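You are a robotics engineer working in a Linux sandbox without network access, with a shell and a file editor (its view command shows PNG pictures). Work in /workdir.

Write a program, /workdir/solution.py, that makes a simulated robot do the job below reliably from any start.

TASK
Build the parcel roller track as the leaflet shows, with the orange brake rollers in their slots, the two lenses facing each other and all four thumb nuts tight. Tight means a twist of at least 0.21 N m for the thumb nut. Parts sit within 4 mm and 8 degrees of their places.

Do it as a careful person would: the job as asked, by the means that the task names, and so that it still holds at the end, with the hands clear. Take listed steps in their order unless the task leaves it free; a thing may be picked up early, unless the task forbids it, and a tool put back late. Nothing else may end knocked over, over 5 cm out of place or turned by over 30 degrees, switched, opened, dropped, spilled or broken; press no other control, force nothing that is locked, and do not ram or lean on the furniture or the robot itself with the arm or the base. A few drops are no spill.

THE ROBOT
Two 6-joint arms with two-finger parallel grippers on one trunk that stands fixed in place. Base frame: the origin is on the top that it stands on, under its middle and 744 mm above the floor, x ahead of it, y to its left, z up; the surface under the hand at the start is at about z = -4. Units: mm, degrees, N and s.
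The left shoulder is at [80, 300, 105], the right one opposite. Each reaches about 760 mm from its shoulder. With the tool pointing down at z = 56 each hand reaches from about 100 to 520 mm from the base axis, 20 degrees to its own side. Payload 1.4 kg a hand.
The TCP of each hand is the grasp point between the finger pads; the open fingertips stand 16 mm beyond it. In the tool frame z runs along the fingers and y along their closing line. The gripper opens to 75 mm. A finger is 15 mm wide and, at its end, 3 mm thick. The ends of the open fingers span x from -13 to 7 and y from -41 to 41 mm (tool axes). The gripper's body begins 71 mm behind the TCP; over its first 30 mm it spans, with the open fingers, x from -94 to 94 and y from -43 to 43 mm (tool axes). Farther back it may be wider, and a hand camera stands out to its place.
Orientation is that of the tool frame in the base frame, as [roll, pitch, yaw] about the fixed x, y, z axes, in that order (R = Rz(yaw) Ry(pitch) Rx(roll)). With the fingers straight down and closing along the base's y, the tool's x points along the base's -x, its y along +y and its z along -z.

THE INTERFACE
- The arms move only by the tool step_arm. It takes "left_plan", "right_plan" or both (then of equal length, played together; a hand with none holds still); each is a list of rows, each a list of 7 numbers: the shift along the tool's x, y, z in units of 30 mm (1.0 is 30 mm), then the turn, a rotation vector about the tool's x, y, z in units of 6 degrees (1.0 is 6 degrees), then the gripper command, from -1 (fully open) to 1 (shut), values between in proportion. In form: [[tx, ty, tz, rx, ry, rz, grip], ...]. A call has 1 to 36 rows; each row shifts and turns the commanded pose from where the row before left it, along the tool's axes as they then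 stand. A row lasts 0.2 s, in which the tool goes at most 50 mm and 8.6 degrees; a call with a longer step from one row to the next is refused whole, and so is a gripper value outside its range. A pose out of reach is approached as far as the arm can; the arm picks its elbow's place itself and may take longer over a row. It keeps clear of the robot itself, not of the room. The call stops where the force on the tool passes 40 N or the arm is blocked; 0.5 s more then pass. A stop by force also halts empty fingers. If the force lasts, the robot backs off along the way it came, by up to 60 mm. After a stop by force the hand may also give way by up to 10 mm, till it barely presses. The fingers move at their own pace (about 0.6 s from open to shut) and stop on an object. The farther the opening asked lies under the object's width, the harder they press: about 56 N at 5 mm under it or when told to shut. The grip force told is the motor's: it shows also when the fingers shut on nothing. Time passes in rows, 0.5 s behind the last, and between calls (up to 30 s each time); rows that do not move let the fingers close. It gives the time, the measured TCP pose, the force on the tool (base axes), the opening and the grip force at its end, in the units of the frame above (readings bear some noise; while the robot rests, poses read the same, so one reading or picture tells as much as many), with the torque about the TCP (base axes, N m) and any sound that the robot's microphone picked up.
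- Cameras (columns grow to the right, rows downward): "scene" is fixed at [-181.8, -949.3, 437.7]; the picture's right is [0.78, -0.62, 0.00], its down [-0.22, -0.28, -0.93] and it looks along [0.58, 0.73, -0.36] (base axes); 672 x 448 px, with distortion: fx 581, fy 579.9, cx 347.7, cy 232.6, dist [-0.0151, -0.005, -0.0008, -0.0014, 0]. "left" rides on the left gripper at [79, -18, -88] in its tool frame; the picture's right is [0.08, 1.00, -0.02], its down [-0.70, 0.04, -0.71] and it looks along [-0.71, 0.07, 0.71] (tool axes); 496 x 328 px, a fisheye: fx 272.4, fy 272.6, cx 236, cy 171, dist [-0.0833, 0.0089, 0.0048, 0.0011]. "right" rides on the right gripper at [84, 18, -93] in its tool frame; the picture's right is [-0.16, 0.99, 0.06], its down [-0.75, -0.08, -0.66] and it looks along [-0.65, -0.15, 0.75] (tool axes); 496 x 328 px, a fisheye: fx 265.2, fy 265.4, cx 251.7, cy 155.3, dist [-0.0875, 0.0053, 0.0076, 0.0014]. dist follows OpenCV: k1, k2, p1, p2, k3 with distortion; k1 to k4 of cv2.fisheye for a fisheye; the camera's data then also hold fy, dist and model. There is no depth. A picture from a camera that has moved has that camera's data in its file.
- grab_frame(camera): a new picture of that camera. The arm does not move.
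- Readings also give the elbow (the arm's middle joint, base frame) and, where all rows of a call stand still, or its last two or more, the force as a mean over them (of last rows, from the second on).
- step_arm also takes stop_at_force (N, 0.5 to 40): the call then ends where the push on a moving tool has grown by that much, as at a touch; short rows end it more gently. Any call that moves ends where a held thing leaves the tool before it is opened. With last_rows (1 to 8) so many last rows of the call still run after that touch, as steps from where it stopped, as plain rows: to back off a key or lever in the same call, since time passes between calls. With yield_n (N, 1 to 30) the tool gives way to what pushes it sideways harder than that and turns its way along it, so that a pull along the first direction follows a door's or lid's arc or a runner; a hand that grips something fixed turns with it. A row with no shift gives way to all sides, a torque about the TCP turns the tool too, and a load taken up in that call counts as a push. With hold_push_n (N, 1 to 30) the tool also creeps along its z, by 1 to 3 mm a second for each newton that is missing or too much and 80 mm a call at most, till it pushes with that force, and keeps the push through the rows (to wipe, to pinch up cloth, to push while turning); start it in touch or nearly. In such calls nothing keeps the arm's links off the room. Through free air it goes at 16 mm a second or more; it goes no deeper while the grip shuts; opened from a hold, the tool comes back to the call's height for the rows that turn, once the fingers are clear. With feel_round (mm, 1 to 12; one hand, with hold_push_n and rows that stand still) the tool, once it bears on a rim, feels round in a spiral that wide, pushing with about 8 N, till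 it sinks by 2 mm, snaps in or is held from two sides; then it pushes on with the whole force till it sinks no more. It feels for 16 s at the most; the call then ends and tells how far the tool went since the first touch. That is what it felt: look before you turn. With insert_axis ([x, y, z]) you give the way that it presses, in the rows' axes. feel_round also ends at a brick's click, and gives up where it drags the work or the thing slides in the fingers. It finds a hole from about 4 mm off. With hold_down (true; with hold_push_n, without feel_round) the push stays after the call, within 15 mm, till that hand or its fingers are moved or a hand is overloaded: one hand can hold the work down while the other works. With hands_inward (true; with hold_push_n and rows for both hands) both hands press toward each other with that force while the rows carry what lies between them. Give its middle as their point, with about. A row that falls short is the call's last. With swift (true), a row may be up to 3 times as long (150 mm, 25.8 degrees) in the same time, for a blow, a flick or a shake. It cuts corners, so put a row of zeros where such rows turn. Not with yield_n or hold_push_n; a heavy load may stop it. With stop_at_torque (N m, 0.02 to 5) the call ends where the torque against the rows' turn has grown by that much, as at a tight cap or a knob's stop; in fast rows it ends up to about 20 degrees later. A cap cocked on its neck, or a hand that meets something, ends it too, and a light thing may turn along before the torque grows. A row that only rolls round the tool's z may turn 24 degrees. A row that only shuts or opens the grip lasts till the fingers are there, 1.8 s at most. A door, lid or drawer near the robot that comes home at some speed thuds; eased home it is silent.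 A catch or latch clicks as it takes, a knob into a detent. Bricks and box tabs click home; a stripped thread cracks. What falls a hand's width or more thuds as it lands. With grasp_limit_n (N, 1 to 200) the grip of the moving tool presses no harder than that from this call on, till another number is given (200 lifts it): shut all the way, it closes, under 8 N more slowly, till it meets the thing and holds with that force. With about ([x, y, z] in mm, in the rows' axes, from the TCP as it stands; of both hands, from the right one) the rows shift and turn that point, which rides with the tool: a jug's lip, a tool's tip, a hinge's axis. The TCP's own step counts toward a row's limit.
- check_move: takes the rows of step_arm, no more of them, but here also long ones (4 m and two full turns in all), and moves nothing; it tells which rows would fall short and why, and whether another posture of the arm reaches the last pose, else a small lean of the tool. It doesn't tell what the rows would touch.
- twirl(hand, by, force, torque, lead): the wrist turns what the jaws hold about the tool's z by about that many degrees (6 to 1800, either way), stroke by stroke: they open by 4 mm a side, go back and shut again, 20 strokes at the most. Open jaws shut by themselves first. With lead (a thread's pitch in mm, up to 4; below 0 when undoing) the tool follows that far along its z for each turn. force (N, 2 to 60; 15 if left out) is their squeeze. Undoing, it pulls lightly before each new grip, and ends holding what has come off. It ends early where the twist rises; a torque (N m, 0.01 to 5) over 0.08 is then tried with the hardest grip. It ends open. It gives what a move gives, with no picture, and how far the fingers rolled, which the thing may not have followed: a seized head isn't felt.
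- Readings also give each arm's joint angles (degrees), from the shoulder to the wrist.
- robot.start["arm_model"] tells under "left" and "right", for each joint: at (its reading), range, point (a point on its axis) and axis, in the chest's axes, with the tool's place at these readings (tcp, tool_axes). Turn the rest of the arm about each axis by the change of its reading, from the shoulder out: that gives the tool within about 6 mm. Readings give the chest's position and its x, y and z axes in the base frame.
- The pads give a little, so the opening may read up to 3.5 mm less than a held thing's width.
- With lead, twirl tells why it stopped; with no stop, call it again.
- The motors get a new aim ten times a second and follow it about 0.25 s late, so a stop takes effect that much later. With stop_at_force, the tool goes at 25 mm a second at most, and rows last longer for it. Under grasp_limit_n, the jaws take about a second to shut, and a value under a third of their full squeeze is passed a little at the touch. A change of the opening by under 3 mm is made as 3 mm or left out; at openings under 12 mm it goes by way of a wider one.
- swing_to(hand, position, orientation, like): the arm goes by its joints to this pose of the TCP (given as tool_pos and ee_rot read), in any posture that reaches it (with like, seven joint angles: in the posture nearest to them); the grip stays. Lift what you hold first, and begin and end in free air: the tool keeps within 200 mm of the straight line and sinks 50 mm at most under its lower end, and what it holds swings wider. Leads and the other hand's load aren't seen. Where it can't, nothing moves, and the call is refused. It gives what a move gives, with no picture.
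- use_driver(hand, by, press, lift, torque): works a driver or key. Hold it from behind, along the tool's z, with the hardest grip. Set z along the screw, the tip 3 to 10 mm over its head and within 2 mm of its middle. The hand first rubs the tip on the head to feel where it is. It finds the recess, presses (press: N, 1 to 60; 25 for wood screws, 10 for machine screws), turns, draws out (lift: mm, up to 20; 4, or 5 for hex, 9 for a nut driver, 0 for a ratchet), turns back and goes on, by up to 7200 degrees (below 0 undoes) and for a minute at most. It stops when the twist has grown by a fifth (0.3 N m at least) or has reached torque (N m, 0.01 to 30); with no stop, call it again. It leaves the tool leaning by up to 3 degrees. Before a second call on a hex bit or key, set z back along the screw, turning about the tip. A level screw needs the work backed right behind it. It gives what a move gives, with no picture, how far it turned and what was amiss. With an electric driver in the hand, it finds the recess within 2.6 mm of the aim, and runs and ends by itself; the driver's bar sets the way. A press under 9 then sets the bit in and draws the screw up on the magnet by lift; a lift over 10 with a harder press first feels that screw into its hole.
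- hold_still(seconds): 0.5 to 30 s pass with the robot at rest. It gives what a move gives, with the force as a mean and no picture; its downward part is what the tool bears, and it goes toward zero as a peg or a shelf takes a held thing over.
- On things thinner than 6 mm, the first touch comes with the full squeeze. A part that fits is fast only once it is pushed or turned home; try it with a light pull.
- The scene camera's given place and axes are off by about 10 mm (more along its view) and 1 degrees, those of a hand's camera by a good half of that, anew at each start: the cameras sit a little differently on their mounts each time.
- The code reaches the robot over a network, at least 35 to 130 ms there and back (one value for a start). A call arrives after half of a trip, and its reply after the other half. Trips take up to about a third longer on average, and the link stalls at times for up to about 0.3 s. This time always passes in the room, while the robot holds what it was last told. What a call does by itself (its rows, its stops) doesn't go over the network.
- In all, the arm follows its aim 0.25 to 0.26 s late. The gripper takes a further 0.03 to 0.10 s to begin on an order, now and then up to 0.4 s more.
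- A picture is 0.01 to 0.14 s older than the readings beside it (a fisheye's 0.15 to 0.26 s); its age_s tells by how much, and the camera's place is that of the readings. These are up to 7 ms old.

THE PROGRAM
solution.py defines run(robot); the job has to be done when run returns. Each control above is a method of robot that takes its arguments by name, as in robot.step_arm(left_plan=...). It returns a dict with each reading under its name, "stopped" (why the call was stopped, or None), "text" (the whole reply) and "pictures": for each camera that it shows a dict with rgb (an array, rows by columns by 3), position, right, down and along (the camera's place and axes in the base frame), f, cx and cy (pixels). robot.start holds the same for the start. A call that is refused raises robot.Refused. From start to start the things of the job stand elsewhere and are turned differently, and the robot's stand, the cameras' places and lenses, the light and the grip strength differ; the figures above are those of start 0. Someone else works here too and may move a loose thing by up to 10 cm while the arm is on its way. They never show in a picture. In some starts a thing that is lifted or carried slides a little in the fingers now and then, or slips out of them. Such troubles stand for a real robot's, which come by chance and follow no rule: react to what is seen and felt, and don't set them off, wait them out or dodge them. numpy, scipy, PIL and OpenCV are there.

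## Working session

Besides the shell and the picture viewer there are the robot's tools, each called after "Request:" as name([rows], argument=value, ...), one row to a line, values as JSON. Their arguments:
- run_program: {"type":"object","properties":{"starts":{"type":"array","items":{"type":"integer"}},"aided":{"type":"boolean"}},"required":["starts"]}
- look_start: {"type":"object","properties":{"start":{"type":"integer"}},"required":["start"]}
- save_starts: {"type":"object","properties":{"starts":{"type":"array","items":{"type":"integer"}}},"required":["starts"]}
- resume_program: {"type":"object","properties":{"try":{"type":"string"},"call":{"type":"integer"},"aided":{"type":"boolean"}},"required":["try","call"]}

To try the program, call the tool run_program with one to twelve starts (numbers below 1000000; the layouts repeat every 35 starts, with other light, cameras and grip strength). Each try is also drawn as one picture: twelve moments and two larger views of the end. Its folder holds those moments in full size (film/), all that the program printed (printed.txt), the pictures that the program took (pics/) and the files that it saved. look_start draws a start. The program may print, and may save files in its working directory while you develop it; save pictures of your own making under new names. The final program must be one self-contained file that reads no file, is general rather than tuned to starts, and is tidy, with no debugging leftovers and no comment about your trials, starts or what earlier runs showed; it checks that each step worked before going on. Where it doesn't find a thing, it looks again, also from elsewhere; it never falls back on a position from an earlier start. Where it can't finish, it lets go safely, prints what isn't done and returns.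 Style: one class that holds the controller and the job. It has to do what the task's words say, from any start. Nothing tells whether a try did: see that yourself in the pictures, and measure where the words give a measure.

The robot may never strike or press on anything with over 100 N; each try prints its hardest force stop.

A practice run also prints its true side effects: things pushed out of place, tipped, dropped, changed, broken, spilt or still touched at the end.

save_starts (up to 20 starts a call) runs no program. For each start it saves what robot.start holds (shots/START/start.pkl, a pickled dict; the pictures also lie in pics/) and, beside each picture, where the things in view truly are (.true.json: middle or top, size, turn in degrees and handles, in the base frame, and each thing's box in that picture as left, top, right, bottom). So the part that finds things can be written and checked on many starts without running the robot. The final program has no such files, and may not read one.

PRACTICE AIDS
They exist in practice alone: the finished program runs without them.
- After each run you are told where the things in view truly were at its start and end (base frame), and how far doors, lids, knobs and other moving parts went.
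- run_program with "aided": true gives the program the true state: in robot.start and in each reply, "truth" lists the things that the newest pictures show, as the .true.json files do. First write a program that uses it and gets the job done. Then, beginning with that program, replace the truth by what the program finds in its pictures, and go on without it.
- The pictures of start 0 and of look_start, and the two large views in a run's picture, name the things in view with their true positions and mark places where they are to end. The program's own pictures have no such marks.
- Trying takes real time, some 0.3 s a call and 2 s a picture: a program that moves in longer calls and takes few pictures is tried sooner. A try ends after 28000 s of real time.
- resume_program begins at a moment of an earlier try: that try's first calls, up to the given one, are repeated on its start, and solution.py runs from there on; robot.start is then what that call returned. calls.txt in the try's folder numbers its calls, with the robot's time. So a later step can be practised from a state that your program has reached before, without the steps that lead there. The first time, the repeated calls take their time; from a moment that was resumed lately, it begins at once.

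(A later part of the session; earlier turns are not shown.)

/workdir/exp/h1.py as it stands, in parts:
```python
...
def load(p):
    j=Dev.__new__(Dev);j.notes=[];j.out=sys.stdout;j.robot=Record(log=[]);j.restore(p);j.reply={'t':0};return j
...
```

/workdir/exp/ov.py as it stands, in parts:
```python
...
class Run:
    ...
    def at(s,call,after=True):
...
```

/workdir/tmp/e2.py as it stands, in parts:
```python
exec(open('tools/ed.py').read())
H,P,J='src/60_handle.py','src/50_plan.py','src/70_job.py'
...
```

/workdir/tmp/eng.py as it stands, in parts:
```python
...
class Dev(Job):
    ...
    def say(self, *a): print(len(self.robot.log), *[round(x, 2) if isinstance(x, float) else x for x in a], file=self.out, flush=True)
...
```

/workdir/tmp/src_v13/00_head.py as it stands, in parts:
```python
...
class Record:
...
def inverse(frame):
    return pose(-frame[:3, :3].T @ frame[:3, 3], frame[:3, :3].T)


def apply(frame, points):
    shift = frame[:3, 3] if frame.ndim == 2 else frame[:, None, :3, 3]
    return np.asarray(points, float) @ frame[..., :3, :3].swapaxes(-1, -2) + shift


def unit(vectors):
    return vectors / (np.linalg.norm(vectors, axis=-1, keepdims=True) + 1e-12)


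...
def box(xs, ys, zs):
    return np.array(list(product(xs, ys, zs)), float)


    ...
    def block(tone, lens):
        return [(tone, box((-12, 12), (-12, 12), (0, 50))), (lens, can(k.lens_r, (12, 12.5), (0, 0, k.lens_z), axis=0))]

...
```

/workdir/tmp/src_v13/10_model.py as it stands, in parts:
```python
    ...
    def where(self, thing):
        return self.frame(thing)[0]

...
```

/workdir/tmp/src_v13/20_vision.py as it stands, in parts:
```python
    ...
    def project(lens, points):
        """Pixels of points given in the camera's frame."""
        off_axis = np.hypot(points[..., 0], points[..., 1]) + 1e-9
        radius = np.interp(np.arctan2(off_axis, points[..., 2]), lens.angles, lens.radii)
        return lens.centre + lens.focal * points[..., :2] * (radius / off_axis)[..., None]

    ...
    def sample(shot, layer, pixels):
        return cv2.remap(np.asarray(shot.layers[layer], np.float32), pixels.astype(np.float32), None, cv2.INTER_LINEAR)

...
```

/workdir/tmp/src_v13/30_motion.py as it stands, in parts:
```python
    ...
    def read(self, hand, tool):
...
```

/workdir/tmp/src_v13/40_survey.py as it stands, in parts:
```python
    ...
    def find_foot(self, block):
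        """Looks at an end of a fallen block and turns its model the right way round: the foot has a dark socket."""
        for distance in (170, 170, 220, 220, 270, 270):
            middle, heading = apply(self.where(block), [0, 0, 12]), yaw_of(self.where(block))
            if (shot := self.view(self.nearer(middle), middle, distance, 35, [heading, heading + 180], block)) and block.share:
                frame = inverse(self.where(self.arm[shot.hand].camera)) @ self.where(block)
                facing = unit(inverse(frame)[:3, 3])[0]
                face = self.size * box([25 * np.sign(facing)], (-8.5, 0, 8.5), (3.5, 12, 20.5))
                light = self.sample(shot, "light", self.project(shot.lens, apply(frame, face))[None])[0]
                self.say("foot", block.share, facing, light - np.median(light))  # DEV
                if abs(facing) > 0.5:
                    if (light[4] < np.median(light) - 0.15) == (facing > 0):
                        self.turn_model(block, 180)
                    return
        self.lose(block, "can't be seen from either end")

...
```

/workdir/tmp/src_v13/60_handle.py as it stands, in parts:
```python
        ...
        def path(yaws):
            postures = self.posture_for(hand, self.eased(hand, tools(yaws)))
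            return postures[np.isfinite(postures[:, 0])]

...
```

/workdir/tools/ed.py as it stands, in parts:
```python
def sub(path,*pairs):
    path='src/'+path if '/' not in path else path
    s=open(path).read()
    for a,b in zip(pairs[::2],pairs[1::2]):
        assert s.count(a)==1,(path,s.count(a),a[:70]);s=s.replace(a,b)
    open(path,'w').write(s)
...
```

```bash
cd /workdir; sed -n 1,125p src/40_survey.py; cat exp/raw.py exp/f60.py
```

```text
    # ---- Finding things

    @contextmanager
    def recalled(self, shot):
        """Thinks the arms back to where they stood for a picture."""
        now = self.stance()
        self.take_stance(shot.stance)
        yield
        self.take_stance(now)

    def stance(self):
        return [(arm.joints, arm.sag, arm.play, arm.fingers.mesh) for arm in self.arm.values()]

    def take_stance(self, stance):
        for arm, state in zip(self.arm.values(), stance):
            arm.joints, arm.sag, arm.play, arm.fingers.mesh = state
            self.loosen(arm.slack, SLACK, keep=0.0)

    def prepare(self, shots):
        """Notes where the pictures were taken from and which of their pixels the robot and the leaflets leave free."""
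        for shot in shots:
            with self.recalled(shot):
                shot.camera = self.where(self.arm[shot.hand].camera)
                blinds = [(thing, frame) for thing, frame in self.stage(shot) if thing.kind == "arm"]
            pixels = np.moveaxis(np.indices(shot.shape)[::-1, 2::4, 2::4], 0, -1)
            hidden = self.cast(blinds, self.rays(shot.lens, pixels).reshape(-1, 3)).thing.reshape(pixels.shape[:2]) >= 0
            hidden = cv2.dilate(hidden.astype(np.float32), np.ones((3, 3)))
            shot.layers["free"] = shot.layers["valid"] * (cv2.resize(hidden, shot.shape[::-1]) < 0.5)

    def gather(self, shots, layer, *grids):
        """A layer of the pictures at a grid of points over the bench: the least of several grids, near views counting most."""
        total, weights = 0.0, 0.02
        for shot in shots:
            seen = [cv2.transform(grid, (inverse(shot.camera) @ pose([0, 0, self.bench]))[:3]) for grid in grids]
            pixels = [self.project(shot.lens, points) for points in seen]
            free, value = (np.min([self.sample(shot, name, at) for at in pixels], 0) for name in ("free", layer))
            weight = free * (400 ** 2 / np.maximum(np.square(seen[0]).sum(-1), 250 ** 2)) ** 3
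            total, weights = total + weight * value, weights + weight
        return (total / weights).astype(np.float32)

    @staticmethod
    def grid(area, level=0.0):
        xs, ys = (np.arange(low, high + CELL / 2, CELL) for low, high in area)
        return np.dstack(np.broadcast_arrays(xs[:, None], ys, level))

    def candidates(self, shots, kind, area, count):
        """The places where a part's cross section best fits the bench as seen from above, each as (fit, pose)."""
        sign, shape = SIGNS[kind], self.meshes[kind]
        seen = self.gather(shots, sign.layer, *(self.grid(area, level * self.size) for level in sign.levels))
        reach = CELL * int((sign.reach * self.size + 16) / CELL)
        window = self.grid([(-reach, reach)] * 2) / self.size + (0, 0, sign.levels[-1] - sign.lift)
        section = cv2.GaussianBlur((distance_to(shape, window) < 0).astype(np.float32), (0, 0), 0.7)
        best, yaws = np.zeros((2, *seen.shape))
        for yaw in np.arange(0, sign.period, 360 / sign.reach):
            inside = cv2.warpAffine(section, cv2.getRotationMatrix2D([reach / CELL] * 2, yaw, 1), section.shape)
            near = cv2.dilate(inside, cv2.getStructuringElement(cv2.MORPH_ELLIPSE, (9, 9)))
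            near /= near.sum()
            inside -= (inside * near).sum()
            spread = cv2.filter2D(seen ** 2, -1, near) - cv2.filter2D(seen, -1, near) ** 2
            fit = cv2.filter2D(seen, -1, inside * near) / np.sqrt((spread + sign.faint ** 2) * (inside ** 2 * near).sum())
            best, yaws = np.maximum(best, fit), np.where(fit > best, yaw, yaws)
        places, found = self.grid(area, sign.lift * self.size), []
        if kind == "stop" and not self.steps:  # at first it stands in a wooden rack
            best *= np.minimum(0.35 + 3 * cv2.blur(self.gather(shots, ("orange", "tint"), places), (17, 17)), 1)
        if self.base:
            best *= np.interp(np.linalg.norm(places - self.where(self.base)[:3, 3], axis=2) - KIT.spread, (0, 160), (1, 0))
        on_track = self.steps and kind in (*BEAMS, *ROLLERS)  # these show even where they have dropped on it
        for part in self.parts:
            if SIGNS[part.kind].layer == sign.layer or part.parent is None and not (on_track and part is self.base):
                best[self.covers(part.mesh, self.where(part), self.size, places, 4)] = 0
        for _ in range(count):
            cell = np.unravel_index(best.argmax(), best.shape)
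            found.append((best[cell], pose(places[cell], rot([0, 0, yaws[cell]]))))
            best[self.covers(shape, found[-1][1], self.size * np.array([1.8, 1]), places, 16)] = 0
        return found

    @staticmethod
    def covers(shape, frame, scale, points, margin):
        """Which points lie over or under a shape's bounding box."""
        local = apply(inverse(frame), points)[..., :2]
        return ((local > shape.low[:2] * scale - margin) & (local < shape.high[:2] * scale + margin)).all(-1)

    def review(self, shots, thing, most=4):
        """Fits a thing to the stored pictures that show it best. Returns the mean share of its outline that was found."""
        points = apply(self.where(thing), self.scale_of(thing) * lattice(thing.mesh.low, thing.mesh.high, 60))

        def worth(shot):
            seen = apply(inverse(shot.camera), points)
            return (self.sample(shot, "free", self.project(shot.lens, seen)[None]) / np.linalg.norm(seen, axis=1)).sum()

        shares = []
        for shot in sorted(shots, key=worth, reverse=True)[:most]:
            with self.recalled(shot):
                shares.append(self.match(shot, thing))
        shares = [share for share in shares if share is not None]
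        return sum(shares) / (len(shares) + 0.2)

    def find_base(self, shots):
        """Finds the base plate by its arrow, then the kit's size and both arms' calibration from its outline."""
        self.prepare(shots)
        for shot in shots:
            shot.fit, shot.arrow = self.candidates([shot], "base", MIDDLE, 1)[0]
        best = [max((shot for shot in shots if shot.hand == hand), key=lambda shot: shot.fit) for hand in HANDS]
        if min(shot.fit for shot in best) < 0.55:
            raise Trouble("the base plate isn't seen")
        self.base = self.new_thing("base", None, best[0].arrow, [50, 50, 0, 0, 0, 10])
        self.parts.append(self.base)
        for shot in shots:
            if shot in best or shot.fit > 0.8:
                with self.recalled(shot):
                    for end in ([-70, 0, KIT.plate], [70, 0, KIT.plate]):
                        self.sight(shot, self.base, end, apply(inverse(shot.camera) @ pose([0, 0, self.bench]) @ shot.arrow, end))
        start, trials = (self.mean, self.cov), []
        for size in (0.93, 0.965, 1.0, 1.035, 1.07):
            self.mean, self.cov = start
            self.observe(np.eye(1, len(self.mean)), [size - self.size], [0.012])
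            share = sum(self.review([shot for shot in shots if shot.hand == hand], self.base) for hand in HANDS)
            trials.append((share, self.mean, self.cov))
        self.say("sizes", np.array([(trial[0], trial[1][0]) for trial in trials]).ravel())  # DEV
        _, self.mean, self.cov = max(trials, key=lambda trial: trial[0])

    def sight(self, shot, thing, point, ray):
        """Notes that a point of a thing lies on a ray of the camera."""
        seen = apply(inverse(self.where(self.arm[shot.hand].camera)) @ self.where(thing), point)
# raw.py RUN cols zoom n|a-b ... : sheet of stored pictures (turned 180 deg) -> tmp/a.png
import sys,glob,os,cv2,json,numpy as np
run,cols,z=sys.argv[1],int(sys.argv[2]),float(sys.argv[3])
pics=sorted(glob.glob(f'runs/{run}/pics/*.png'),key=lambda p:int(os.path.basename(p).split('_')[0]))
num=lambda p:int(os.path.basename(p).split('_')[0])
sel=[]
for a in sys.argv[4:]:
    if '-' in a: lo,hi=map(int,a.split('-')); sel+=[p for p in pics if lo<=num(p)<=hi]
    else: sel.append(max((p for p in pics if num(p)<=int(a)),key=num))
ims=[]
for p in sel:
    im=cv2.imread(p)[::-1,::-1].copy()
    if os.environ.get('CROP'):
        x0,y0,x1,y1=map(int,os.environ['CROP'].split(','));im=im[y0:y1,x0:x1]
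    im=(255*(im/255.)**float(os.environ.get('G',0.8))).astype(np.uint8)
    im=cv2.resize(im,None,fx=z,fy=z,interpolation=cv2.INTER_CUBIC if z>1 else cv2.INTER_AREA)
    d=json.load(open(p[:-4]+'.json'))
    cv2.putText(im,os.path.basename(p)[:-4]+' '+str([round(v) for v in d['position']]),(4,14),0,.42,(0,255,255),1);ims.append(im)
while len(ims)%cols: ims.append(0*ims[0])
cv2.imwrite('tmp/a.png',np.vstack([np.hstack(ims[i:i+cols]) for i in range(0,len(ims),cols)]))
print(len(sel))
exec(open('exp/h1.py').read().split("def one")[0])
def shots_of(j,run,a,b):
    out=[]
    for p in sorted(glob.glob(f'runs/{run}/pics/*.png'),key=lambda p:int(os.path.basename(p).split('_')[0])):
        n,h=os.path.basename(p)[:-4].split('_')
        if a<=int(n)<=b:
            pic=load_pic(p);j.arm[h].width=2;j.arm[OTHER[h]].joints=REST[OTHER[h]];j.read(h,j.camera_pose(pic)@inverse(j.arm[h].camera.local));out.append(j.develop(h,pic));out[-1].n=n
    return out
def show(j,S,cols=3,z=1.2):
    ims=[];F=j.furniture;j.furniture=[]
    for s in S:
        with j.recalled(s): ims.append(draw(j,s,z)[::-1,::-1].copy())
    sheet(ims,cols);j.furniture=F
```

```bash
cd /workdir; cat exp/sh.py; cat exp/h1.py | head -60; ls runs/059_start14 runs/059_start14/pics | head -120 | tr '\n' ' '; echo; grep -n grab runs/059_start14/calls.txt | sed -n 50,66p | cut -c1-140; echo;  grep -n grab runs/059_start3/calls.txt | sed -n 52,66p | cut -c1-140
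```

```text
# compact show lines: sh.py run a-b
import sys,re,numpy as np
a,b=map(int,sys.argv[2].split('-'));o=''
for l in open(f'runs/{sys.argv[1]}/say.txt'):
    w=l.split()
    if len(w)>1 and w[0].isdigit() and a<=int(w[0])<=b:
        if ' sd ' in l:
            B=[np.array(x.split(),float) for x in re.findall(r'\[([^\]]*)\]',l)[:4]];v=B[0].reshape(2,3)
            if w[1]=='near': o+=f"\n{w[0]} d={B[2][[0,1,2,3,4]]} sh={B[1]}"
            else: o+=f" {w[1][:4]}({' '.join(f'{x:.1f}' for x in (v.ravel() if len(sys.argv)>3 else v.mean(0)))})"
        elif w[1] in('==','after','TROUBLE'): o+='\n'+l[:120].strip()
print(re.sub(' +',' ',o))
exec(open('exp/off.py').read())
def load(p):
    j=Dev.__new__(Dev);j.notes=[];j.out=sys.stdout;j.robot=Record(log=[]);j.restore(p);j.reply={'t':0};return j
def one(p):
    out=[]
    for flip in (0,180):
        j=load(p);kind=p.split('_')[-1][:-4];seats=[s for s in sum(j.steps,[]) if s.kind==kind and not s.done];b=j.loose(kind)[0]
        b.kind=FALLEN[kind];b.mesh=j.meshes[b.kind];j.attach(b,None,b.local@nudge(j.mean[b.delta])@pose(turn=rot([0,0,flip])),np.ones(6))
        take=j.ways_off(b);m=j.transfer(b,None,take,take)
        if np.isinf(m.cost): out.append(f'{p[5:]} {flip} NO TAKE');continue
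        h=m.hand;T=j.where(b)@m.take@m.grip;j.arm[h].joints=j.arm[h].joints+j.posture_for(h,T)-j.posture(h);j.arm[OTHER[h]].joints=REST[OTHER[h]]
        j.take_over(m);j.arm[h].width=FITS[b.kind].width*j.size;j.arm[h].fingers.mesh=finger_mesh(round(j.arm[h].width));j.arm[h].joints=j.arm[h].joints+j.above(h,T,50)-j.posture(h)
        j.recast(b,kind);t=time.time();w=j.ways_from(h);mv=j.next_move([b],[w],seats)
        if np.isinf(mv.cost): out.append(f'{p[5:]} {flip} {h} NO PASS {np.isfinite(w.costs).sum()}');continue
        q=w.postures[mv.choice];r1=j.route(h,q) is not None;j.arm[h].joints=j.arm[h].joints+q-j.posture(h);s=j.above(mv.hand,j.where(b)@mv.take@mv.grip@pose([0,0,-70]),0)
        out.append(f'{p[14:17]} {kind} {flip} {h} {m.cost:.1f} x{m.grip[0,3]:.0f} t{m.grip[0,2]:.1f}| {mv.cost:.1f} {bool(mv.seat.parent)} x{mv.grip[0,3]:.0f} t{mv.grip[0,2]:.1f} {np.round(j.gaps[mv.choice])} cl {j.clearance(mv.hand,s[None])[0]:.0f} route {r1} {j.route(mv.hand,s) is not None} z {j.tool(h)[2,2]:.1f} x {j.where(b)[2,0]:.1f} {time.time()-t:.0f}s')
    return '\n'.join(out)
if __name__=='__main__' and 'h1' in sys.argv[0]:
    L=['runs/037_start162/cp_0505_bar.pkl']+[sorted(glob.glob(d+f'/cp_*_{k}.pkl'))[1] for d in sorted(glob.glob('runs/037_*'))[:int(sys.argv[1])] for k in ('rail','bar')]
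    print('\n'.join(par(one,L)))
runs/059_start14: calls.txt cp_0118_reflector.pkl cp_0141_reflector.pkl cp_0185_reflector.pkl cp_0199_reflector.pkl cp_0213_reflector.pkl cp_0218_reflector.pkl cp_0223_reflector.pkl cp_0228_reflector.pkl cp_0233_reflector.pkl cp_0238_reflector.pkl cp_0243_reflector.pkl cp_0248_reflector.pkl cp_0253_reflector.pkl cp_0258_reflector.pkl film film.png pics printed.txt rec.pkl say.txt solution.py  runs/059_start14/pics: 000_left.json 000_left.png 000_right.json 000_right.png 000_scene.json 000_scene.png 009_left.json 009_left.png 012_left.json 012_left.png 016_left.json 016_left.png 019_left.json 019_left.png 023_left.json 023_left.png 028_left.json 028_left.png 032_left.json 032_left.png 035_left.json 035_left.png 039_left.json 039_left.png 042_left.json 042_left.png 046_left.json 046_left.png 049_left.json 049_left.png 057_right.json 057_right.png 060_right.json 060_right.png 064_right.json 064_right.png 067_right.json 067_right.png 071_right.json 071_right.png 076_right.json 076_right.png 080_right.json 080_right.png 083_right.json 083_right.png 087_right.json 087_right.png 090_right.json 090_right.png 094_right.json 094_right.png 097_right.json 097_right.png 105_left.json 105_left.png 108_left.json 108_left.png 112_left.json 112_left.png 115_left.json 115_left.png 119_left.json 119_left.png 125_right.json 125_right.png 128_right.json 128_right.png 132_right.json 132_right.png 135_right.json 135_right.png 139_right.json 139_right.png 145_left.json 145_left.png 148_left.json 148_left.png 152_left.json 152_left.png 153_left.json 153_left.png 162_left.json 162_left.png 171_left.json 171_left.png 174_left.json 174_left.png 177_left.json 177_left.png 181_left.json 181_left.png 184_left.json 184_left.png 187_left.json 
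173:173 348.9 s grab_frame
176:176 353.4 s grab_frame
179:179 357.4 s grab_frame
182:182 362.3 s grab_frame
185:185 366.3 s grab_frame
188:188 372.7 s grab_frame
190:190 375.3 s grab_frame
194:194 383.5 s grab_frame
202:202 404.9 s grab_frame
205:205 408.9 s grab_frame
208:208 413.1 s grab_frame
211:211 421.2 s grab_frame
216:216 442.1 s grab_frame
221:221 466.1 s grab_frame
226:226 488.7 s grab_frame
231:231 509.7 s grab_frame
236:236 531.2 s grab_frame

179:179 377.2 s grab_frame
182:182 381.2 s grab_frame
185:185 386.6 s grab_frame
188:188 394.8 s grab_frame
191:191 403.7 s grab_frame
193:193 406.4 s grab_frame
199:199 418.1 s grab_frame
207:207 437.9 s grab_frame
210:210 441.3 s grab_frame
213:213 445.7 s grab_frame
219:219 463.8 s grab_frame
222:222 467.4 s grab_frame
225:225 471.2 s grab_frame
228:228 474.8 s grab_frame
231:231 478.4 s grab_frame
```

```bash
cd /workdir; ls runs/059_start3/pics/*.png | sed 's/.*\///' | sed -n 55,75p | tr '\n' ' '; echo; ls runs/059_start14/pics/*.png | sed 's/.*\///' | sed -n 52,75p | tr '\n' ' '; cat exp/off.py
```

```text
209_left.png 212_left.png 215_left.png 219_left.png 222_left.png 224_left.png 231_left.png 240_left.png 243_left.png 246_left.png 253_left.png 256_left.png 259_left.png 262_left.png 265_left.png 270_left.png 273_left.png 276_left.png 279_left.png 282_left.png 285_left.png 
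200_left.png 203_left.png 206_left.png 209_left.png 212_left.png 215_left.png 219_left.png 221_left.png 225_left.png 234_left.png 237_left.png 240_left.png 244_left.png 249_left.png 255_left.png 261_left.png 266_left.png 272_left.png 277_left.png 283_left.png 288_left.png 294_left.png 299_left.png import glob,pickle,sys
_s=''.join(open(f).read() for f in sorted(glob.glob('src/*.py')))+open('dev/common.py').read()+open('dev/aid.py').read()
open('tmp/eng.py','w').write(_s);exec(compile(_s,'tmp/eng.py','exec'))
def job(st): return Dev(Record(start=pickle.load(open(f'shots/{st}/start.pkl','rb')),Refused=KeyError))
def things(s):
    import json;best=[]
    for c in ('scene','left','right'):
        for t in json.load(open(f'shots/{s}/pics/000_{c}.true.json'))['things']:
            if not any(b['name']==t['name'] and b['centre']==t['centre'] for b in best): best.append(t)
    return best
def load_pic(path):
    import json;d=json.load(open(path.replace('.png','.json')));d=d.get('camera_data',d);d['rgb']=cv2.imread(path)[...,::-1];return d
def shot_of(j,path,width=None):
    h='left' if 'left' in path else 'right';p=load_pic(path)
    if width is not None:j.arm[h].width=width
    j.read(h,j.camera_pose(p)@inverse(j.arm[h].camera.local));return j.develop(h,p)
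SV=[0,1,4,6,8,10,13,14,15,16,18,23]
def album(st,run='021'):
    al,start=pickle.load(open(glob.glob(f'runs/{run}_start{st}/album.pkl')[0],'rb'));j=Dev(Record(start=start,Refused=KeyError));shots=[]
    for h,p,T,W in al:
        for o in HANDS: j.arm[o].width=W[o];j.read(o,T[o])
        shots.append(s:=j.develop(h,p));s.layers={k:v.astype(np.float16) for k,v in s.layers.items()}
    return j,shots
def calibrated(st):
    j,shots=album(st);H={h:j.arm[h].hull for h in HANDS};j.restore(f'tmp/cp_0000_cal{st}.pkl')
    for h in HANDS:j.arm[h].hull=H[h];j.arm[h].bias=j.unknowns(np.zeros(6))
    j.prepare(shots)
    return j,shots
def par(f,L):
    from multiprocessing import Pool
    cv2.setNumThreads(1)
    return list(Pool(2).imap(f,L))
def surveyed(st,name='all'):
    j,shots=album(st);H={h:j.arm[h].hull for h in HANDS};j.restore(f'tmp/cp_0000_{name}{st}.pkl')
    for h in HANDS:j.arm[h].hull=H[h]
    j.prepare(shots)
    return j,shots
def topview(j,shots,label='',level=0.0):
    for s in shots:
        for k in range(3): s.layers[k]=np.ascontiguousarray(s.layers['rgb'][...,k])
    im=np.dstack([j.gather(shots,k,j.grid(BENCH,level)) for k in (2,1,0)])
    im=(np.clip(im/200,0,1)**.8*255).astype(np.uint8).copy()
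    for p,F in j.scenery():
        if p.parent in HANDS: continue
        c=apply(F,j.scale_of(p)*p.mesh.corners)[:,:2];c=((c-[BENCH[0][0],BENCH[1][0]])/CELL)[:,::-1]
        cv2.polylines(im,[cv2.convexHull(np.round(c).astype(np.int32))],True,(255,0,255),1)
    im=im[::-1,::-1].copy();cv2.putText(im,str(label),(5,20),0,.7,(0,255,255),2);return im
def sheet(R,cols,path='tmp/a.png'):
    R=list(R)+[R[0]*0]*(-len(R)%cols);cv2.imwrite(path,np.vstack([np.hstack(R[i:i+cols]) for i in range(0,len(R),cols)]))
def rel_err(j,T,p):
    b=[t for t in T if t['name']=='track base'][0];Bt=pose([*b['centre'][:2],0],rot([0,0,b['yaw']]))
    tr=[apply(inverse(Bt),t['centre'])[:2] for t in T if KN[t['name']]==p.kind];q=(inverse(j.where(j.base))@j.where(p))[:2,3]
    return min([np.linalg.norm(q-c) for c in tr],default=-1)
```

```bash
cd /workdir; python3 exp/raw.py 059_start3 3 0.9 240-246; cp tmp/a.png tmp/a1.png; python3 exp/raw.py 059_start14 3 0.9 240-249; python3 -c "
import cv2,numpy as np
cv2.imwrite('tmp/a.png',np.vstack([cv2.imread('tmp/a1.png'),cv2.imread('tmp/a.png')]))"
```

```text
3
3
```

View /workdir/tmp/a.png

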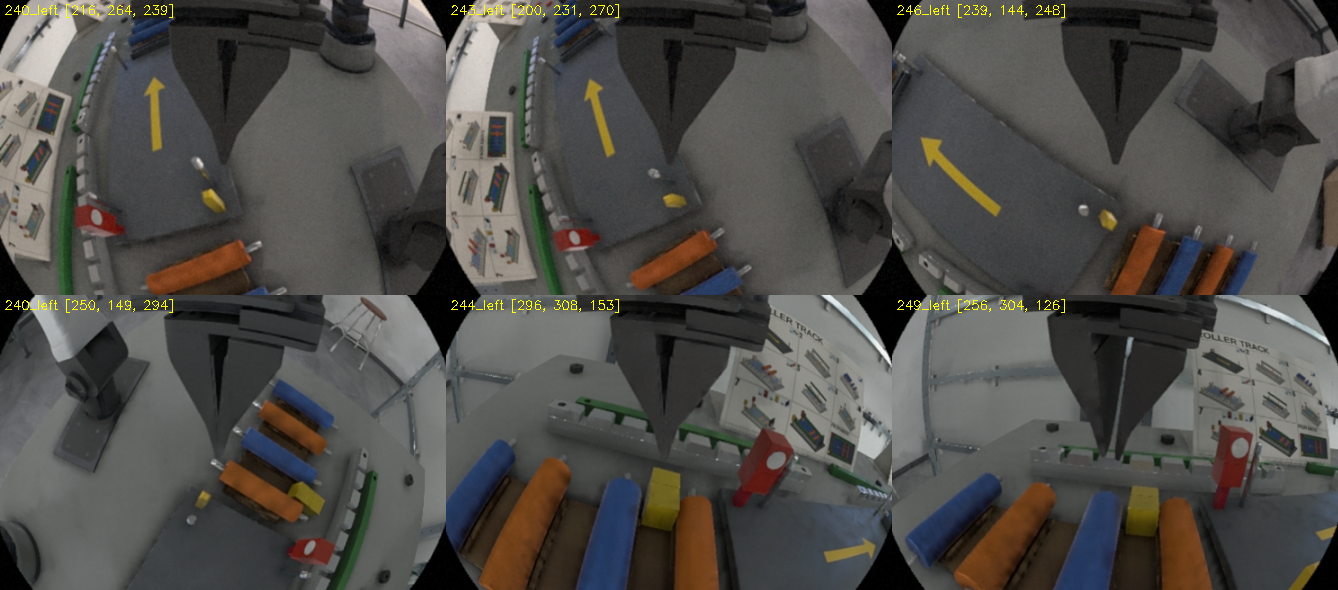

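```bash
cd /workdir; cat dev/full.py dev/common.py | head -70; ls runs/059_start8/*.pkl runs/059_start790/*.pkl; cut -c1-150 runs/059_start8/say.txt | sed -n 28,40p; cut -c1-150 runs/059_start790/say.txt | sed -n 28,36p
```

```text
def main(j):
    if 'CP' in globals(): j.restore(CP)
    t=time.time();j.build();j.finish();j.checkpoint('end');j.say('real',time.time()-t,'cpu',time.process_time())


import pickle, time, traceback, sys, os
np.set_printoptions(precision=2, suppress=True, linewidth=200)
KN = {'track base': 'base', 'slotted rail': 'rail', 'guide bar': 'bar', 'roller': 'roller', 'brake roller': 'brake', 'end stop': 'stop', 'light sensor': 'sensor', 'reflector': 'reflector', 'thumb nut': 'nut'}


OUT = [sys.stdout]


class Spy:
    def __init__(s, robot):
        s.r, s.start, s.Refused, s.log, s.truth = robot, robot.start, robot.Refused, [], robot.start.get('truth')

    def __getattr__(s, name):
        def f(**k):
            try: r = getattr(s.r, name)(**k)
            except s.Refused as e:
                s.log.append((name, k, str(e))); print(len(s.log), 'REFUSED', name, str(e)[:200]); raise
            s.log.append((name, k, {a: b for a, b in r.items() if a != 'pictures'})); s.truth = r.get('truth', s.truth); s.last = r
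            extra = {a: b for a, b in r.items() if b is not None and not a.startswith(('left_', 'right_', 'chest')) and a not in ('t', 'text', 'pictures', 'truth') and 'allow a turn' not in a and 'stopped in' not in a}
            if extra and name != 'grab_frame': print(len(s.log), 'EXTRA', name, str(extra)[:300], file=OUT[0], flush=True)
            return r
        return f


class Dev(Job):
    def __init__(self, robot):
        self.notes = []; self.out = open('say.txt', 'w') if hasattr(robot, 'step_arm') else sys.stdout; OUT[0] = self.out
        if 'CP' in globals(): self.robot = Spy(robot); self.reply = robot.start
        else: super().__init__(Spy(robot))

    def note(self, what, **k): self.notes.append(dict(what=what, call=len(self.robot.log), tag=getattr(self, 'tag', ''), **k))
    def say(self, *a): print(len(self.robot.log), *[round(x, 2) if isinstance(x, float) else x for x in a], file=self.out, flush=True)
    def checkpoint(self, name, **more):
        import types
        class P(pickle.Pickler):
            def reducer_override(s, o): return (types.SimpleNamespace, (), vars(o)) if isinstance(o, Record) else NotImplemented
        n = len(self.robot.log) + getattr(self, 'n0', 0)
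        with open(f'cp_{n:04d}_{name}.pkl', 'wb') as f: P(f).dump(({k: v for k, v in vars(self).items() if k not in ('robot', 'out', 'notes', 'album', 'reply', 'trials')} | dict(n0=n), more))
    def restore(self, path):
        class U(pickle.Unpickler):
            def find_class(s, m, n): return Record if n == 'SimpleNamespace' else super().find_class(m, n)
        st, more = U(open(path, 'rb') if isinstance(path, str) else path).load(); vars(self).update(st); self.meshes = {k: mesh(v) for k, v in kit_solids().items()}; return Record(**more)
    def report(self, *a): pass
    def show(self, what, m):
        (F, sl), bs = self.frame(m.part), self.frame(self.base)[1]
        M = np.array([adjoint(pose(-p))[:2] @ (sl - bs) for p in apply(F, self.ends(m.part))]); sd = np.sqrt(np.einsum('pij,jk,pik->p', M, self.cov, M))
        self.say(what, self.offsets(m).ravel().round(1), 'sd', sd.max().round(1), 'sh', np.array([m.part.share or 0, self.base.share or 0]), self.mean[m.part.delta].round(1), self.mean[self.arm[m.hand].bias][[0, 2, 4]].round(1), self.reply.get(m.hand + '_ft_force', ''))
    def snap(self, hand):
        s = super().snap(hand); self.note('snap', hand=hand, mean=self.mean.copy(), held=[a.held and [p is a.held for p in self.parts].index(True) for a in self.arm.values()], stance=[x[:3] for x in s.stance], widths=[a.width for a in self.arm.values()], parts=[(p.kind, 'base' if p.parent is self.base and p is not self.base else p.parent, p.local, p.delta) for p in self.parts]); return s
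    def look(self, hand, *a):
        s = super().look(hand, *a); self.notes[-1].update(after=self.mean.copy(), shares=[p.share for p in self.parts], points=[p.points for p in self.parts]); return s
    def save(self): pickle.dump(dict(log=self.robot.log, notes=self.notes, start={a: b for a, b in self.robot.start.items() if a != 'pictures'}), open('rec.pkl', 'wb'))


def run(robot):
    j = Dev(robot)
    try: main(j)
    except Exception: traceback.print_exc(file=sys.stdout)
    j.save()
runs/059_start790/cp_0118_reflector.pkl
runs/059_start790/cp_0136_reflector.pkl
runs/059_start790/cp_0251_reflector.pkl
runs/059_start790/cp_0291_reflector.pkl
runs/059_start790/cp_0306_reflector.pkl
runs/059_start790/cp_0320_reflector.pkl
runs/059_start790/cp_0325_reflector.pkl
runs/059_start790/cp_0347_reflector.pkl
runs/059_start790/rec.pkl
runs/059_start8/cp_0118_reflector.pkl
runs/059_start8/cp_0144_reflector.pkl
runs/059_start8/cp_0260_reflector.pkl
runs/059_start8/cp_0293_reflector.pkl
runs/059_start8/cp_0319_reflector.pkl
runs/059_start8/cp_0339_reflector.pkl
runs/059_start8/rec.pkl
127 == reflector left 1.36 [ 0.    0.1  -0.99] [-0.   -0.73 44.85] [250.12 471.78] to [-185.   69.] True t 260.2
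135 at grip 0.86 [ 1.02  0.3   0.08  0.03  0.09 -0.03]
136 width 24.5 25.26
138 held 0.89 [-0.14  0.48 -2.75  1.25  0.05  0.05]
141 TIPPED reflector 180
144 TROUBLE the reflector isn't where it should be
153 find [('fallen reflector', 0.0)]
236 find [('fallen reflector', 0.7), ('reflector', 0.07)]
239 foot 1.0 -0.69 [-0.08  0.04  0.09 -0.   -0.15  0.   -0.2   0.04  0.09]
239 == tip reflector left 12.45 [ 0.81  0.   -0.59] [223.37 489.04] [148.44  51.39]
247 at grip 0.9 [-0.39 -0.66  0.63 -0.33 -0.69  0.14]
248 width 24.3 25.22
250 held 0.98 [-1.    0.29  0.42  0.18  1.12  0.01]
128 width 22.2 23.18
130 held 0.75 [-0.47  0.28 -0.14 -0.54  0.06  0.2 ]
133 TIPPED reflector 0
136 TROUBLE the reflector isn't where it should be
146 find []
228 find [('fallen reflector', 0.62), ('reflector', 0.12)]
231 foot 0.97 -0.71 [ 0.01 -0.01  0.   -0.16  0.    0.02 -0.08 -0.05  0.14]
231 == tip reflector left 6.72 [ 0.79  0.   -0.61] [ 98.58 582.69] [168.49  -5.68]
238 at grip 1.0 [ 0.58 -0.12 -0.45 -0.13 -0.01  0.07]
```

```bash
cd /workdir; cat exp/ov.py | head -40; OMP_NUM_THREADS=1 python3 - <<'E'
import glob,os,cv2,numpy as np,pickle
def pic(run,call):
    log=pickle.load(open(f'runs/{run}/rec.pkl','rb'))['log']
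    import json
    pics=sorted(glob.glob(f'runs/{run}/pics/*.png'),key=lambda p:int(os.path.basename(p).split('_')[0]))[3:]
    n=sum(l[0]=='grab_frame' for l in log[:call])
    return pics,n,len(pics),sum(l[0]=='grab_frame' for l in log)
ims=[]
for run,c in (('059_start8',239),('059_start790',231),('059_start790',318),('059_start790',323)):
    p,n,a,b=pic(run,c);print(n,a,b,p[n-1]);ims.append(cv2.resize(cv2.imread(p[n-1])[::-1,::-1],None,fx=1.4,fy=1.4,interpolation=cv2.INTER_CUBIC))
cv2.imwrite('tmp/a.png',np.vstack([np.hstack(ims[:2]),np.hstack(ims[2:])]))
E
```

```text
# overlay viewer: ov.py run cols zoom call call ... (calls: nearest picture at or before; a-b ranges); env RAW=1 no overlay
exec(open('exp/off.py').read())
import os
class Run:
    def __init__(s,run):
        s.dir='runs/'+run;s.r=pickle.load(open(s.dir+'/rec.pkl','rb'));s.snaps=[n for n in s.r['notes'] if n['what']=='snap']
        cps=sorted(glob.glob(s.dir+'/cp_*.pkl'));st=int(run.split('start')[1].split('_')[0])
        s.j=j=Dev.__new__(Dev);j.notes=[];j.out=sys.stdout;j.robot=Record(log=[]);j.restore(cps[0]);j.reply={}
        for a in j.arm.values(): a.bias=getattr(a,"bias",slice(-6,None))
        s.pics=sorted((p for p in glob.glob(s.dir+'/pics/*.png') if not os.path.basename(p).startswith('000')),key=lambda p:int(os.path.basename(p).split('_')[0]))
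        j.meshes={k:mesh(v) for k,v in kit_solids().items()};j.report=lambda *a:None
    def at(s,call,after=True):
        k=max(i for i,n in enumerate(s.snaps) if n['call']<=call);n=s.snaps[k];j=s.j
        j.parts=[]
        for kind,par_,local,delta in n['parts']:
            j.parts.append(Record(kind=kind,parent=j.parts[0] if par_=='base' else par_,local=local,delta=delta,mesh=j.meshes[kind],share=None,sides=np.zeros(4)))
        j.base=j.parts[0] if j.parts else None;m=n.get('after',n['mean']) if after else n['mean']
        m=np.append(m,np.zeros(6));j.mean=m.copy();j.cov=n['cov'].astype(float) if 'cov' in n else np.eye(len(m))*1e-4
        for (h,a),x,w in zip(j.arm.items(),n['stance'],n['widths']): a.joints,a.sag,a.play=x;a.width=w;a.fingers.mesh=finger_mesh(round(w))
        path=s.pics[k-len(s.snaps)];assert n['hand'] in path
        s.note=n;return j.develop(n['hand'],load_pic(path))
if __name__=='__main__' and 'ov.py' in sys.argv[0]:
    R=Run(sys.argv[1]);cols,z=int(sys.argv[2]),float(sys.argv[3]);ims=[]
    calls=[]
    for a in sys.argv[4:]:
        calls+=[n['call'] for n in R.snaps if int(a.split('-')[0])<=n['call']<=int(a.split('-')[1])] if '-' in a else [int(a)]
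    for c in calls:
        sh=R.at(c)
        if os.environ.get('RAW'): R.j.parts=[];R.j.furniture=[]
        R.j.furniture=[];im=draw(R.j,sh,z)[::-1,::-1].copy();cv2.putText(im,f"{R.note['call']} {sh.hand}",(4,16),0,.55,(0,255,255),1);ims.append(im)
    sheet(ims,cols)
68 109 109 runs/059_start8/pics/273_left.png
66 110 110 runs/059_start790/pics/265_left.png
90 110 110 runs/059_start790/pics/358_left.png
91 110 110 runs/059_start790/pics/364_left.png
```

View /workdir/tmp/a.png

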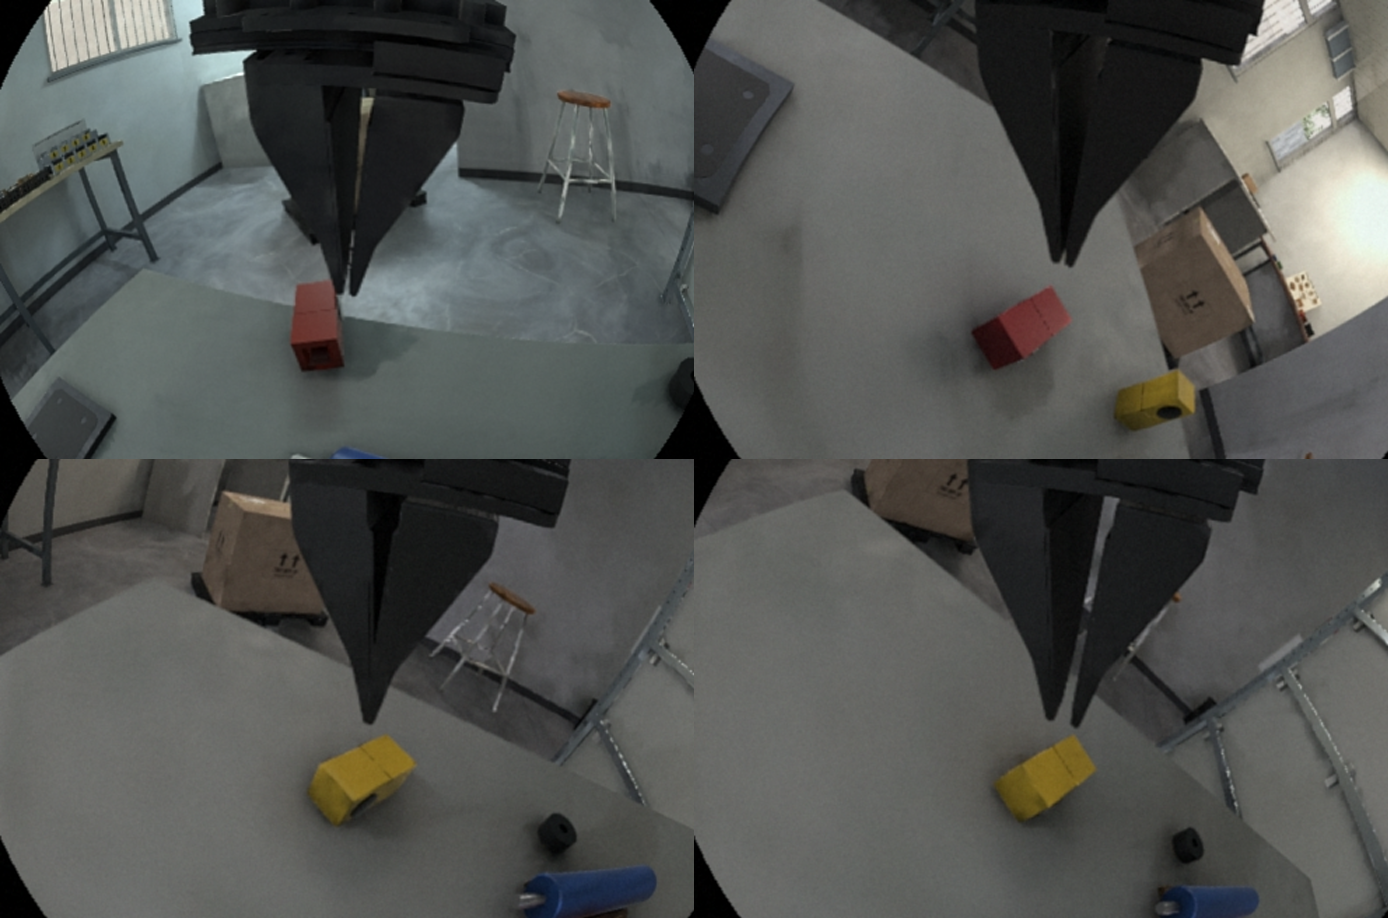

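```bash
cd /workdir; grep -n '"light"' src/*.py | head; OMP_NUM_THREADS=1 python3 - <<'E'
import sys;sys.argv=['x']
exec(open('exp/ov.py').read())
for run,cs in (('059_start8',[239]),('059_start790',[231,318,323,328]),('059_start14',range(211,262,5))):
    R=Run(run)
    for c in cs:
        sh=R.at(c);j=R.j;b=[p for p in j.parts if p.kind.startswith('fallen')][0]
        frame=inverse(j.where(j.arm[sh.hand].camera))@j.where(b);f=unit(inverse(frame)[:3,3])[0]
        g=np.arange(-10,10.1,2)
        face=j.size*box([25*np.sign(f)],g,12+g)
        L=j.sample(sh,'light',j.project(sh.lens,apply(frame,face))[None])[0].reshape(11,11)
        L=L-np.median(L)
        if c in(239,231) and run!='059_start14': print(L.T[::-1])
        inner=L[2:9,2:9];
        A=np.column_stack([np.ones(49),box([0],range(7),range(7))[:,1:]]);res=inner.ravel()-A@np.linalg.lstsq(A,inner.ravel(),rcond=None)[0]
        print(run,c,round(f,2),'min4',L[3:8,3:8].min().round(2),'q',np.quantile(L[3:8,3:8],.2).round(2),'mean',L[3:8,3:8].mean().round(2),'sd4',L[3:8,3:8].std().round(2),'sd6',inner.std().round(2),res.std().round(2))
E
```

```text
src/20_vision.py:156:        step = self.sample(shot, "light", inside) - self.sample(shot, "light", outside)
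src/40_survey.py:363:                light = self.sample(shot, "light", self.project(shot.lens, apply(frame, face))[None])[0]
[[ 0.2   0.12  0.15  0.2   0.17  0.15  0.19  0.19  0.17  0.22  0.18]
 [ 0.16  0.12 -0.01 -0.02 -0.05 -0.01  0.03  0.09  0.03  0.12  0.14]
 [ 0.12  0.12 -0.23 -0.48 -0.49 -0.41 -0.27 -0.01 -0.23  0.03  0.12]
 [ 0.13  0.08 -0.22 -0.49 -0.45 -0.41 -0.36 -0.09 -0.29  0.01  0.1 ]
 [ 0.14  0.08 -0.13 -0.29 -0.26 -0.25 -0.23 -0.12 -0.28  0.04  0.1 ]
 [ 0.1   0.06 -0.05 -0.1  -0.1  -0.1  -0.07 -0.09 -0.25  0.05  0.12]
 [ 0.07  0.05 -0.08 -0.07 -0.05 -0.07 -0.03 -0.05 -0.2   0.    0.09]
 [ 0.03  0.02 -0.06 -0.09 -0.05 -0.06 -0.06  0.01 -0.12 -0.05  0.01]
 [ 0.   -0.01 -0.02 -0.    0.03  0.02  0.02  0.06 -0.02 -0.07 -0.01]
 [ 0.   -0.01  0.01  0.03  0.03  0.05  0.03 -0.07 -0.15 -0.17 -0.06]
 [ 0.06 -0.    0.04  0.08  0.03  0.08  0.11  0.01 -0.14 -0.08  0.07]]
059_start8 239 -0.69 min4 -0.49 q -0.26 mean -0.16 sd4 0.14 sd6 0.15 0.09
[[ 0.07  0.04  0.1   0.12  0.1   0.06  0.11  0.11  0.18  0.24  0.22]
 [ 0.03  0.02  0.05  0.05  0.06  0.05  0.02  0.08  0.09  0.14  0.16]
 [ 0.05  0.01  0.03  0.04  0.06  0.06  0.01  0.06  0.07  0.1   0.11]
 [ 0.05 -0.    0.06  0.    0.04  0.04  0.03  0.02  0.05  0.09  0.05]
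 [ 0.01  0.01  0.   -0.   -0.02  0.02  0.   -0.02  0.01  0.04  0.  ]
 [-0.02 -0.   -0.03 -0.01 -0.02  0.02 -0.03 -0.01 -0.01 -0.03 -0.04]
 [ 0.02 -0.04 -0.05 -0.02 -0.02  0.03 -0.05 -0.04 -0.02 -0.04 -0.07]
 [-0.02 -0.03 -0.   -0.02 -0.07 -0.03 -0.07 -0.09 -0.01 -0.1  -0.06]
 [ 0.    0.   -0.02 -0.04 -0.08 -0.12 -0.08 -0.11 -0.07 -0.06 -0.09]
 [ 0.04  0.01 -0.04 -0.09 -0.11 -0.16 -0.1  -0.12 -0.12 -0.07 -0.09]
 [ 0.14  0.06 -0.03 -0.06 -0.05 -0.04 -0.09 -0.11 -0.04 -0.02  0.01]]
059_start790 231 -0.71 min4 -0.09 q -0.03 mean -0.01 sd4 0.03 sd6 0.05 0.02
059_start790 318 -0.63 min4 -0.07 q -0.02 mean 0.0 sd4 0.03 sd6 0.05 0.02
059_start790 323 0.72 min4 -0.05 q -0.01 mean 0.01 sd4 0.03 sd6 0.04 0.02
059_start790 328 0.66 min4 -0.08 q -0.04 mean -0.01 sd4 0.03 sd6 0.05 0.02
059_start14 211 0.66 min4 -0.18 q -0.09 mean 0.0 sd4 0.09 sd6 0.12 0.03
059_start14 216 0.8 min4 -0.02 q 0.01 mean 0.06 sd4 0.05 sd6 0.13 0.06
059_start14 221 0.69 min4 -0.1 q -0.07 mean 0.01 sd4 0.08 sd6 0.13 0.06
059_start14 226 0.86 min4 -0.16 q -0.09 mean 0.02 sd4 0.12 sd6 0.17 0.04
059_start14 231 0.89 min4 -0.2 q -0.11 mean 0.02 sd4 0.14 sd6 0.18 0.04
059_start14 236 0.72 min4 -0.19 q -0.1 mean 0.01 sd4 0.12 sd6 0.17 0.02
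059_start14 241 0.83 min4 -0.12 q -0.06 mean 0.01 sd4 0.09 sd6 0.13 0.02
059_start14 246 0.84 min4 -0.18 q -0.11 mean 0.01 sd4 0.12 sd6 0.16 0.03
059_start14 251 0.88 min4 -0.18 q -0.12 mean 0.02 sd4 0.14 sd6 0.18 0.03
059_start14 256 0.88 min4 -0.11 q -0.07 mean 0.03 sd4 0.1 sd6 0.16 0.04
059_start14 261 0.68 min4 -0.26 q -0.2 mean -0.04 sd4 0.14 sd6 0.19 0.04
```

```bash
cd /workdir; python3 - <<'E'
exec(open('tools/ed.py').read())
sub('src/40_survey.py','''(-8.5, 0, 8.5), (3.5, 12, 20.5))
                light = self.sample(shot, "light", self.project(shot.lens, apply(frame, face))[None])[0]
                self.say("foot", block.share, facing, light - np.median(light))  # DEV
                if abs(facing) > 0.5:
                    if (light[4] < np.median(light) - 0.15) == (facing > 0):''','''(-8.5, 0, 8.5), (14, 15, 16))
                light = self.sample(shot, "light", self.project(shot.lens, apply(frame, face)).reshape(3, 3, 2)).mean(1)
                self.say("foot", block.share, facing, light - light[::2].mean())  # DEV
                if abs(facing) > 0.5:
                    if (light[1] < light[::2].mean() - 0.2) == (facing > 0):''')
E
OMP_NUM_THREADS=1 python3 - <<'E'
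import sys;sys.argv=['x']
exec(open('exp/ov.py').read())
for run,cs in (('059_start8',[239]),('059_start790',[231,318,323,328]),('059_start14',range(211,262,5))):
    R=Run(run)
    for c in cs:
        sh=R.at(c);j=R.j;b=[p for p in j.parts if p.kind.startswith('fallen')][0]
        frame=inverse(j.where(j.arm[sh.hand].camera))@j.where(b);f=unit(inverse(frame)[:3,3])[0]
        face=j.size*box([25*np.sign(f)],(-8.5,0,8.5),(14,15,16))
        L=j.sample(sh,'light',j.project(sh.lens,apply(frame,face)).reshape(3,3,2)).mean(1)
        print(run,c,round(L[1]-L[::2].mean(),2))
E
ls exp; ls tmp/*.pkl | head -40
```

```text
059_start8 239 -0.43
059_start790 231 -0.0
059_start790 318 -0.0
059_start790 323 -0.0
059_start790 328 -0.02
059_start14 211 -0.03
059_start14 216 0.15
059_start14 221 0.1
059_start14 226 0.05
059_start14 231 0.13
059_start14 236 0.06
059_start14 241 0.06
059_start14 246 0.08
059_start14 251 0.06
059_start14 256 0.04
059_start14 261 0.07
an1.py
an2.py
an3.py
an4.py
armfit.py
b50.py
b51.py
b52.py
ba.py
eng0.py
f60.py
fo.py
g1.py
g10.py
g11.py
g12.py
g13.py
g14.py
g15.py
g16.py
g17.py
g18.py
g2.py
g3.py
g4.py
g5.py
g50.py
g51.py
g52.py
g53.py
g54.py
g55.py
g9.py
h1.py
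h2.py
lib0.py
lint.py
mem.py
n50.py
off.py
ov.py
ovm.py
r52.py
r53.py
r54.py
r55.py
r56.py
raw.py
rp.py
s52.py
s60.py
sh.py
sum.py
sweep.py
t1.py
t10.py
t11.py
t12.py
t13.py
t14.py
t15.py
t16.py
t17.py
t2.py
t3.py
t30.py
t31.py
t32.py
t33.py
t34.py
t35.py
t36.py
t37.py
t4.py
t40.py
t41.py
t42.py
t43.py
t44.py
t45.py
t46.py
t47.py
t48.py
t49.py
t5.py
t50.py
t51.py
t52.py
t6.py
t7.py
t8.py
t9.py
top.py
u1.py
u2.py
u3.py
u4.py
u5.py
v0.py
v1.py
v2.py
v3.py
v4.py
v5.py
v6.py
v7.py
v8.py
v9.py
w1.py
w2.py
w3.py
w4.py
w5.py
w60.py
w61.py
w62.py
w63.py
w64.py
w65.py
zo.py
tmp/S.pkl
tmp/ba11.pkl
tmp/ba12.pkl
tmp/ba19.pkl
tmp/ba28.pkl
tmp/cal22.pkl
tmp/cal30.pkl
tmp/cal9.pkl
tmp/cp_0000_all0.pkl
tmp/cp_0000_all1.pkl
tmp/cp_0000_all10.pkl
tmp/cp_0000_all13.pkl
tmp/cp_0000_all14.pkl
tmp/cp_0000_all15.pkl
tmp/cp_0000_all16.pkl
tmp/cp_0000_all18.pkl
tmp/cp_0000_all23.pkl
tmp/cp_0000_all4.pkl
tmp/cp_0000_all6.pkl
tmp/cp_0000_all8.pkl
tmp/cp_0000_cal0.pkl
tmp/cp_0000_cal1.pkl
tmp/cp_0000_cal10.pkl
tmp/cp_0000_cal13.pkl
tmp/cp_0000_cal14.pkl
tmp/cp_0000_cal15.pkl
tmp/cp_0000_cal16.pkl
tmp/cp_0000_cal18.pkl
tmp/cp_0000_cal23.pkl
tmp/cp_0000_cal4.pkl
tmp/cp_0000_cal6.pkl
tmp/cp_0000_cal8.pkl
tmp/fit11.pkl
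tmp/fit12.pkl
tmp/fit19.pkl
tmp/fit28.pkl
tmp/guard.pkl
tmp/guard_real.pkl
tmp/pairs.pkl
tmp/slips.pkl
```

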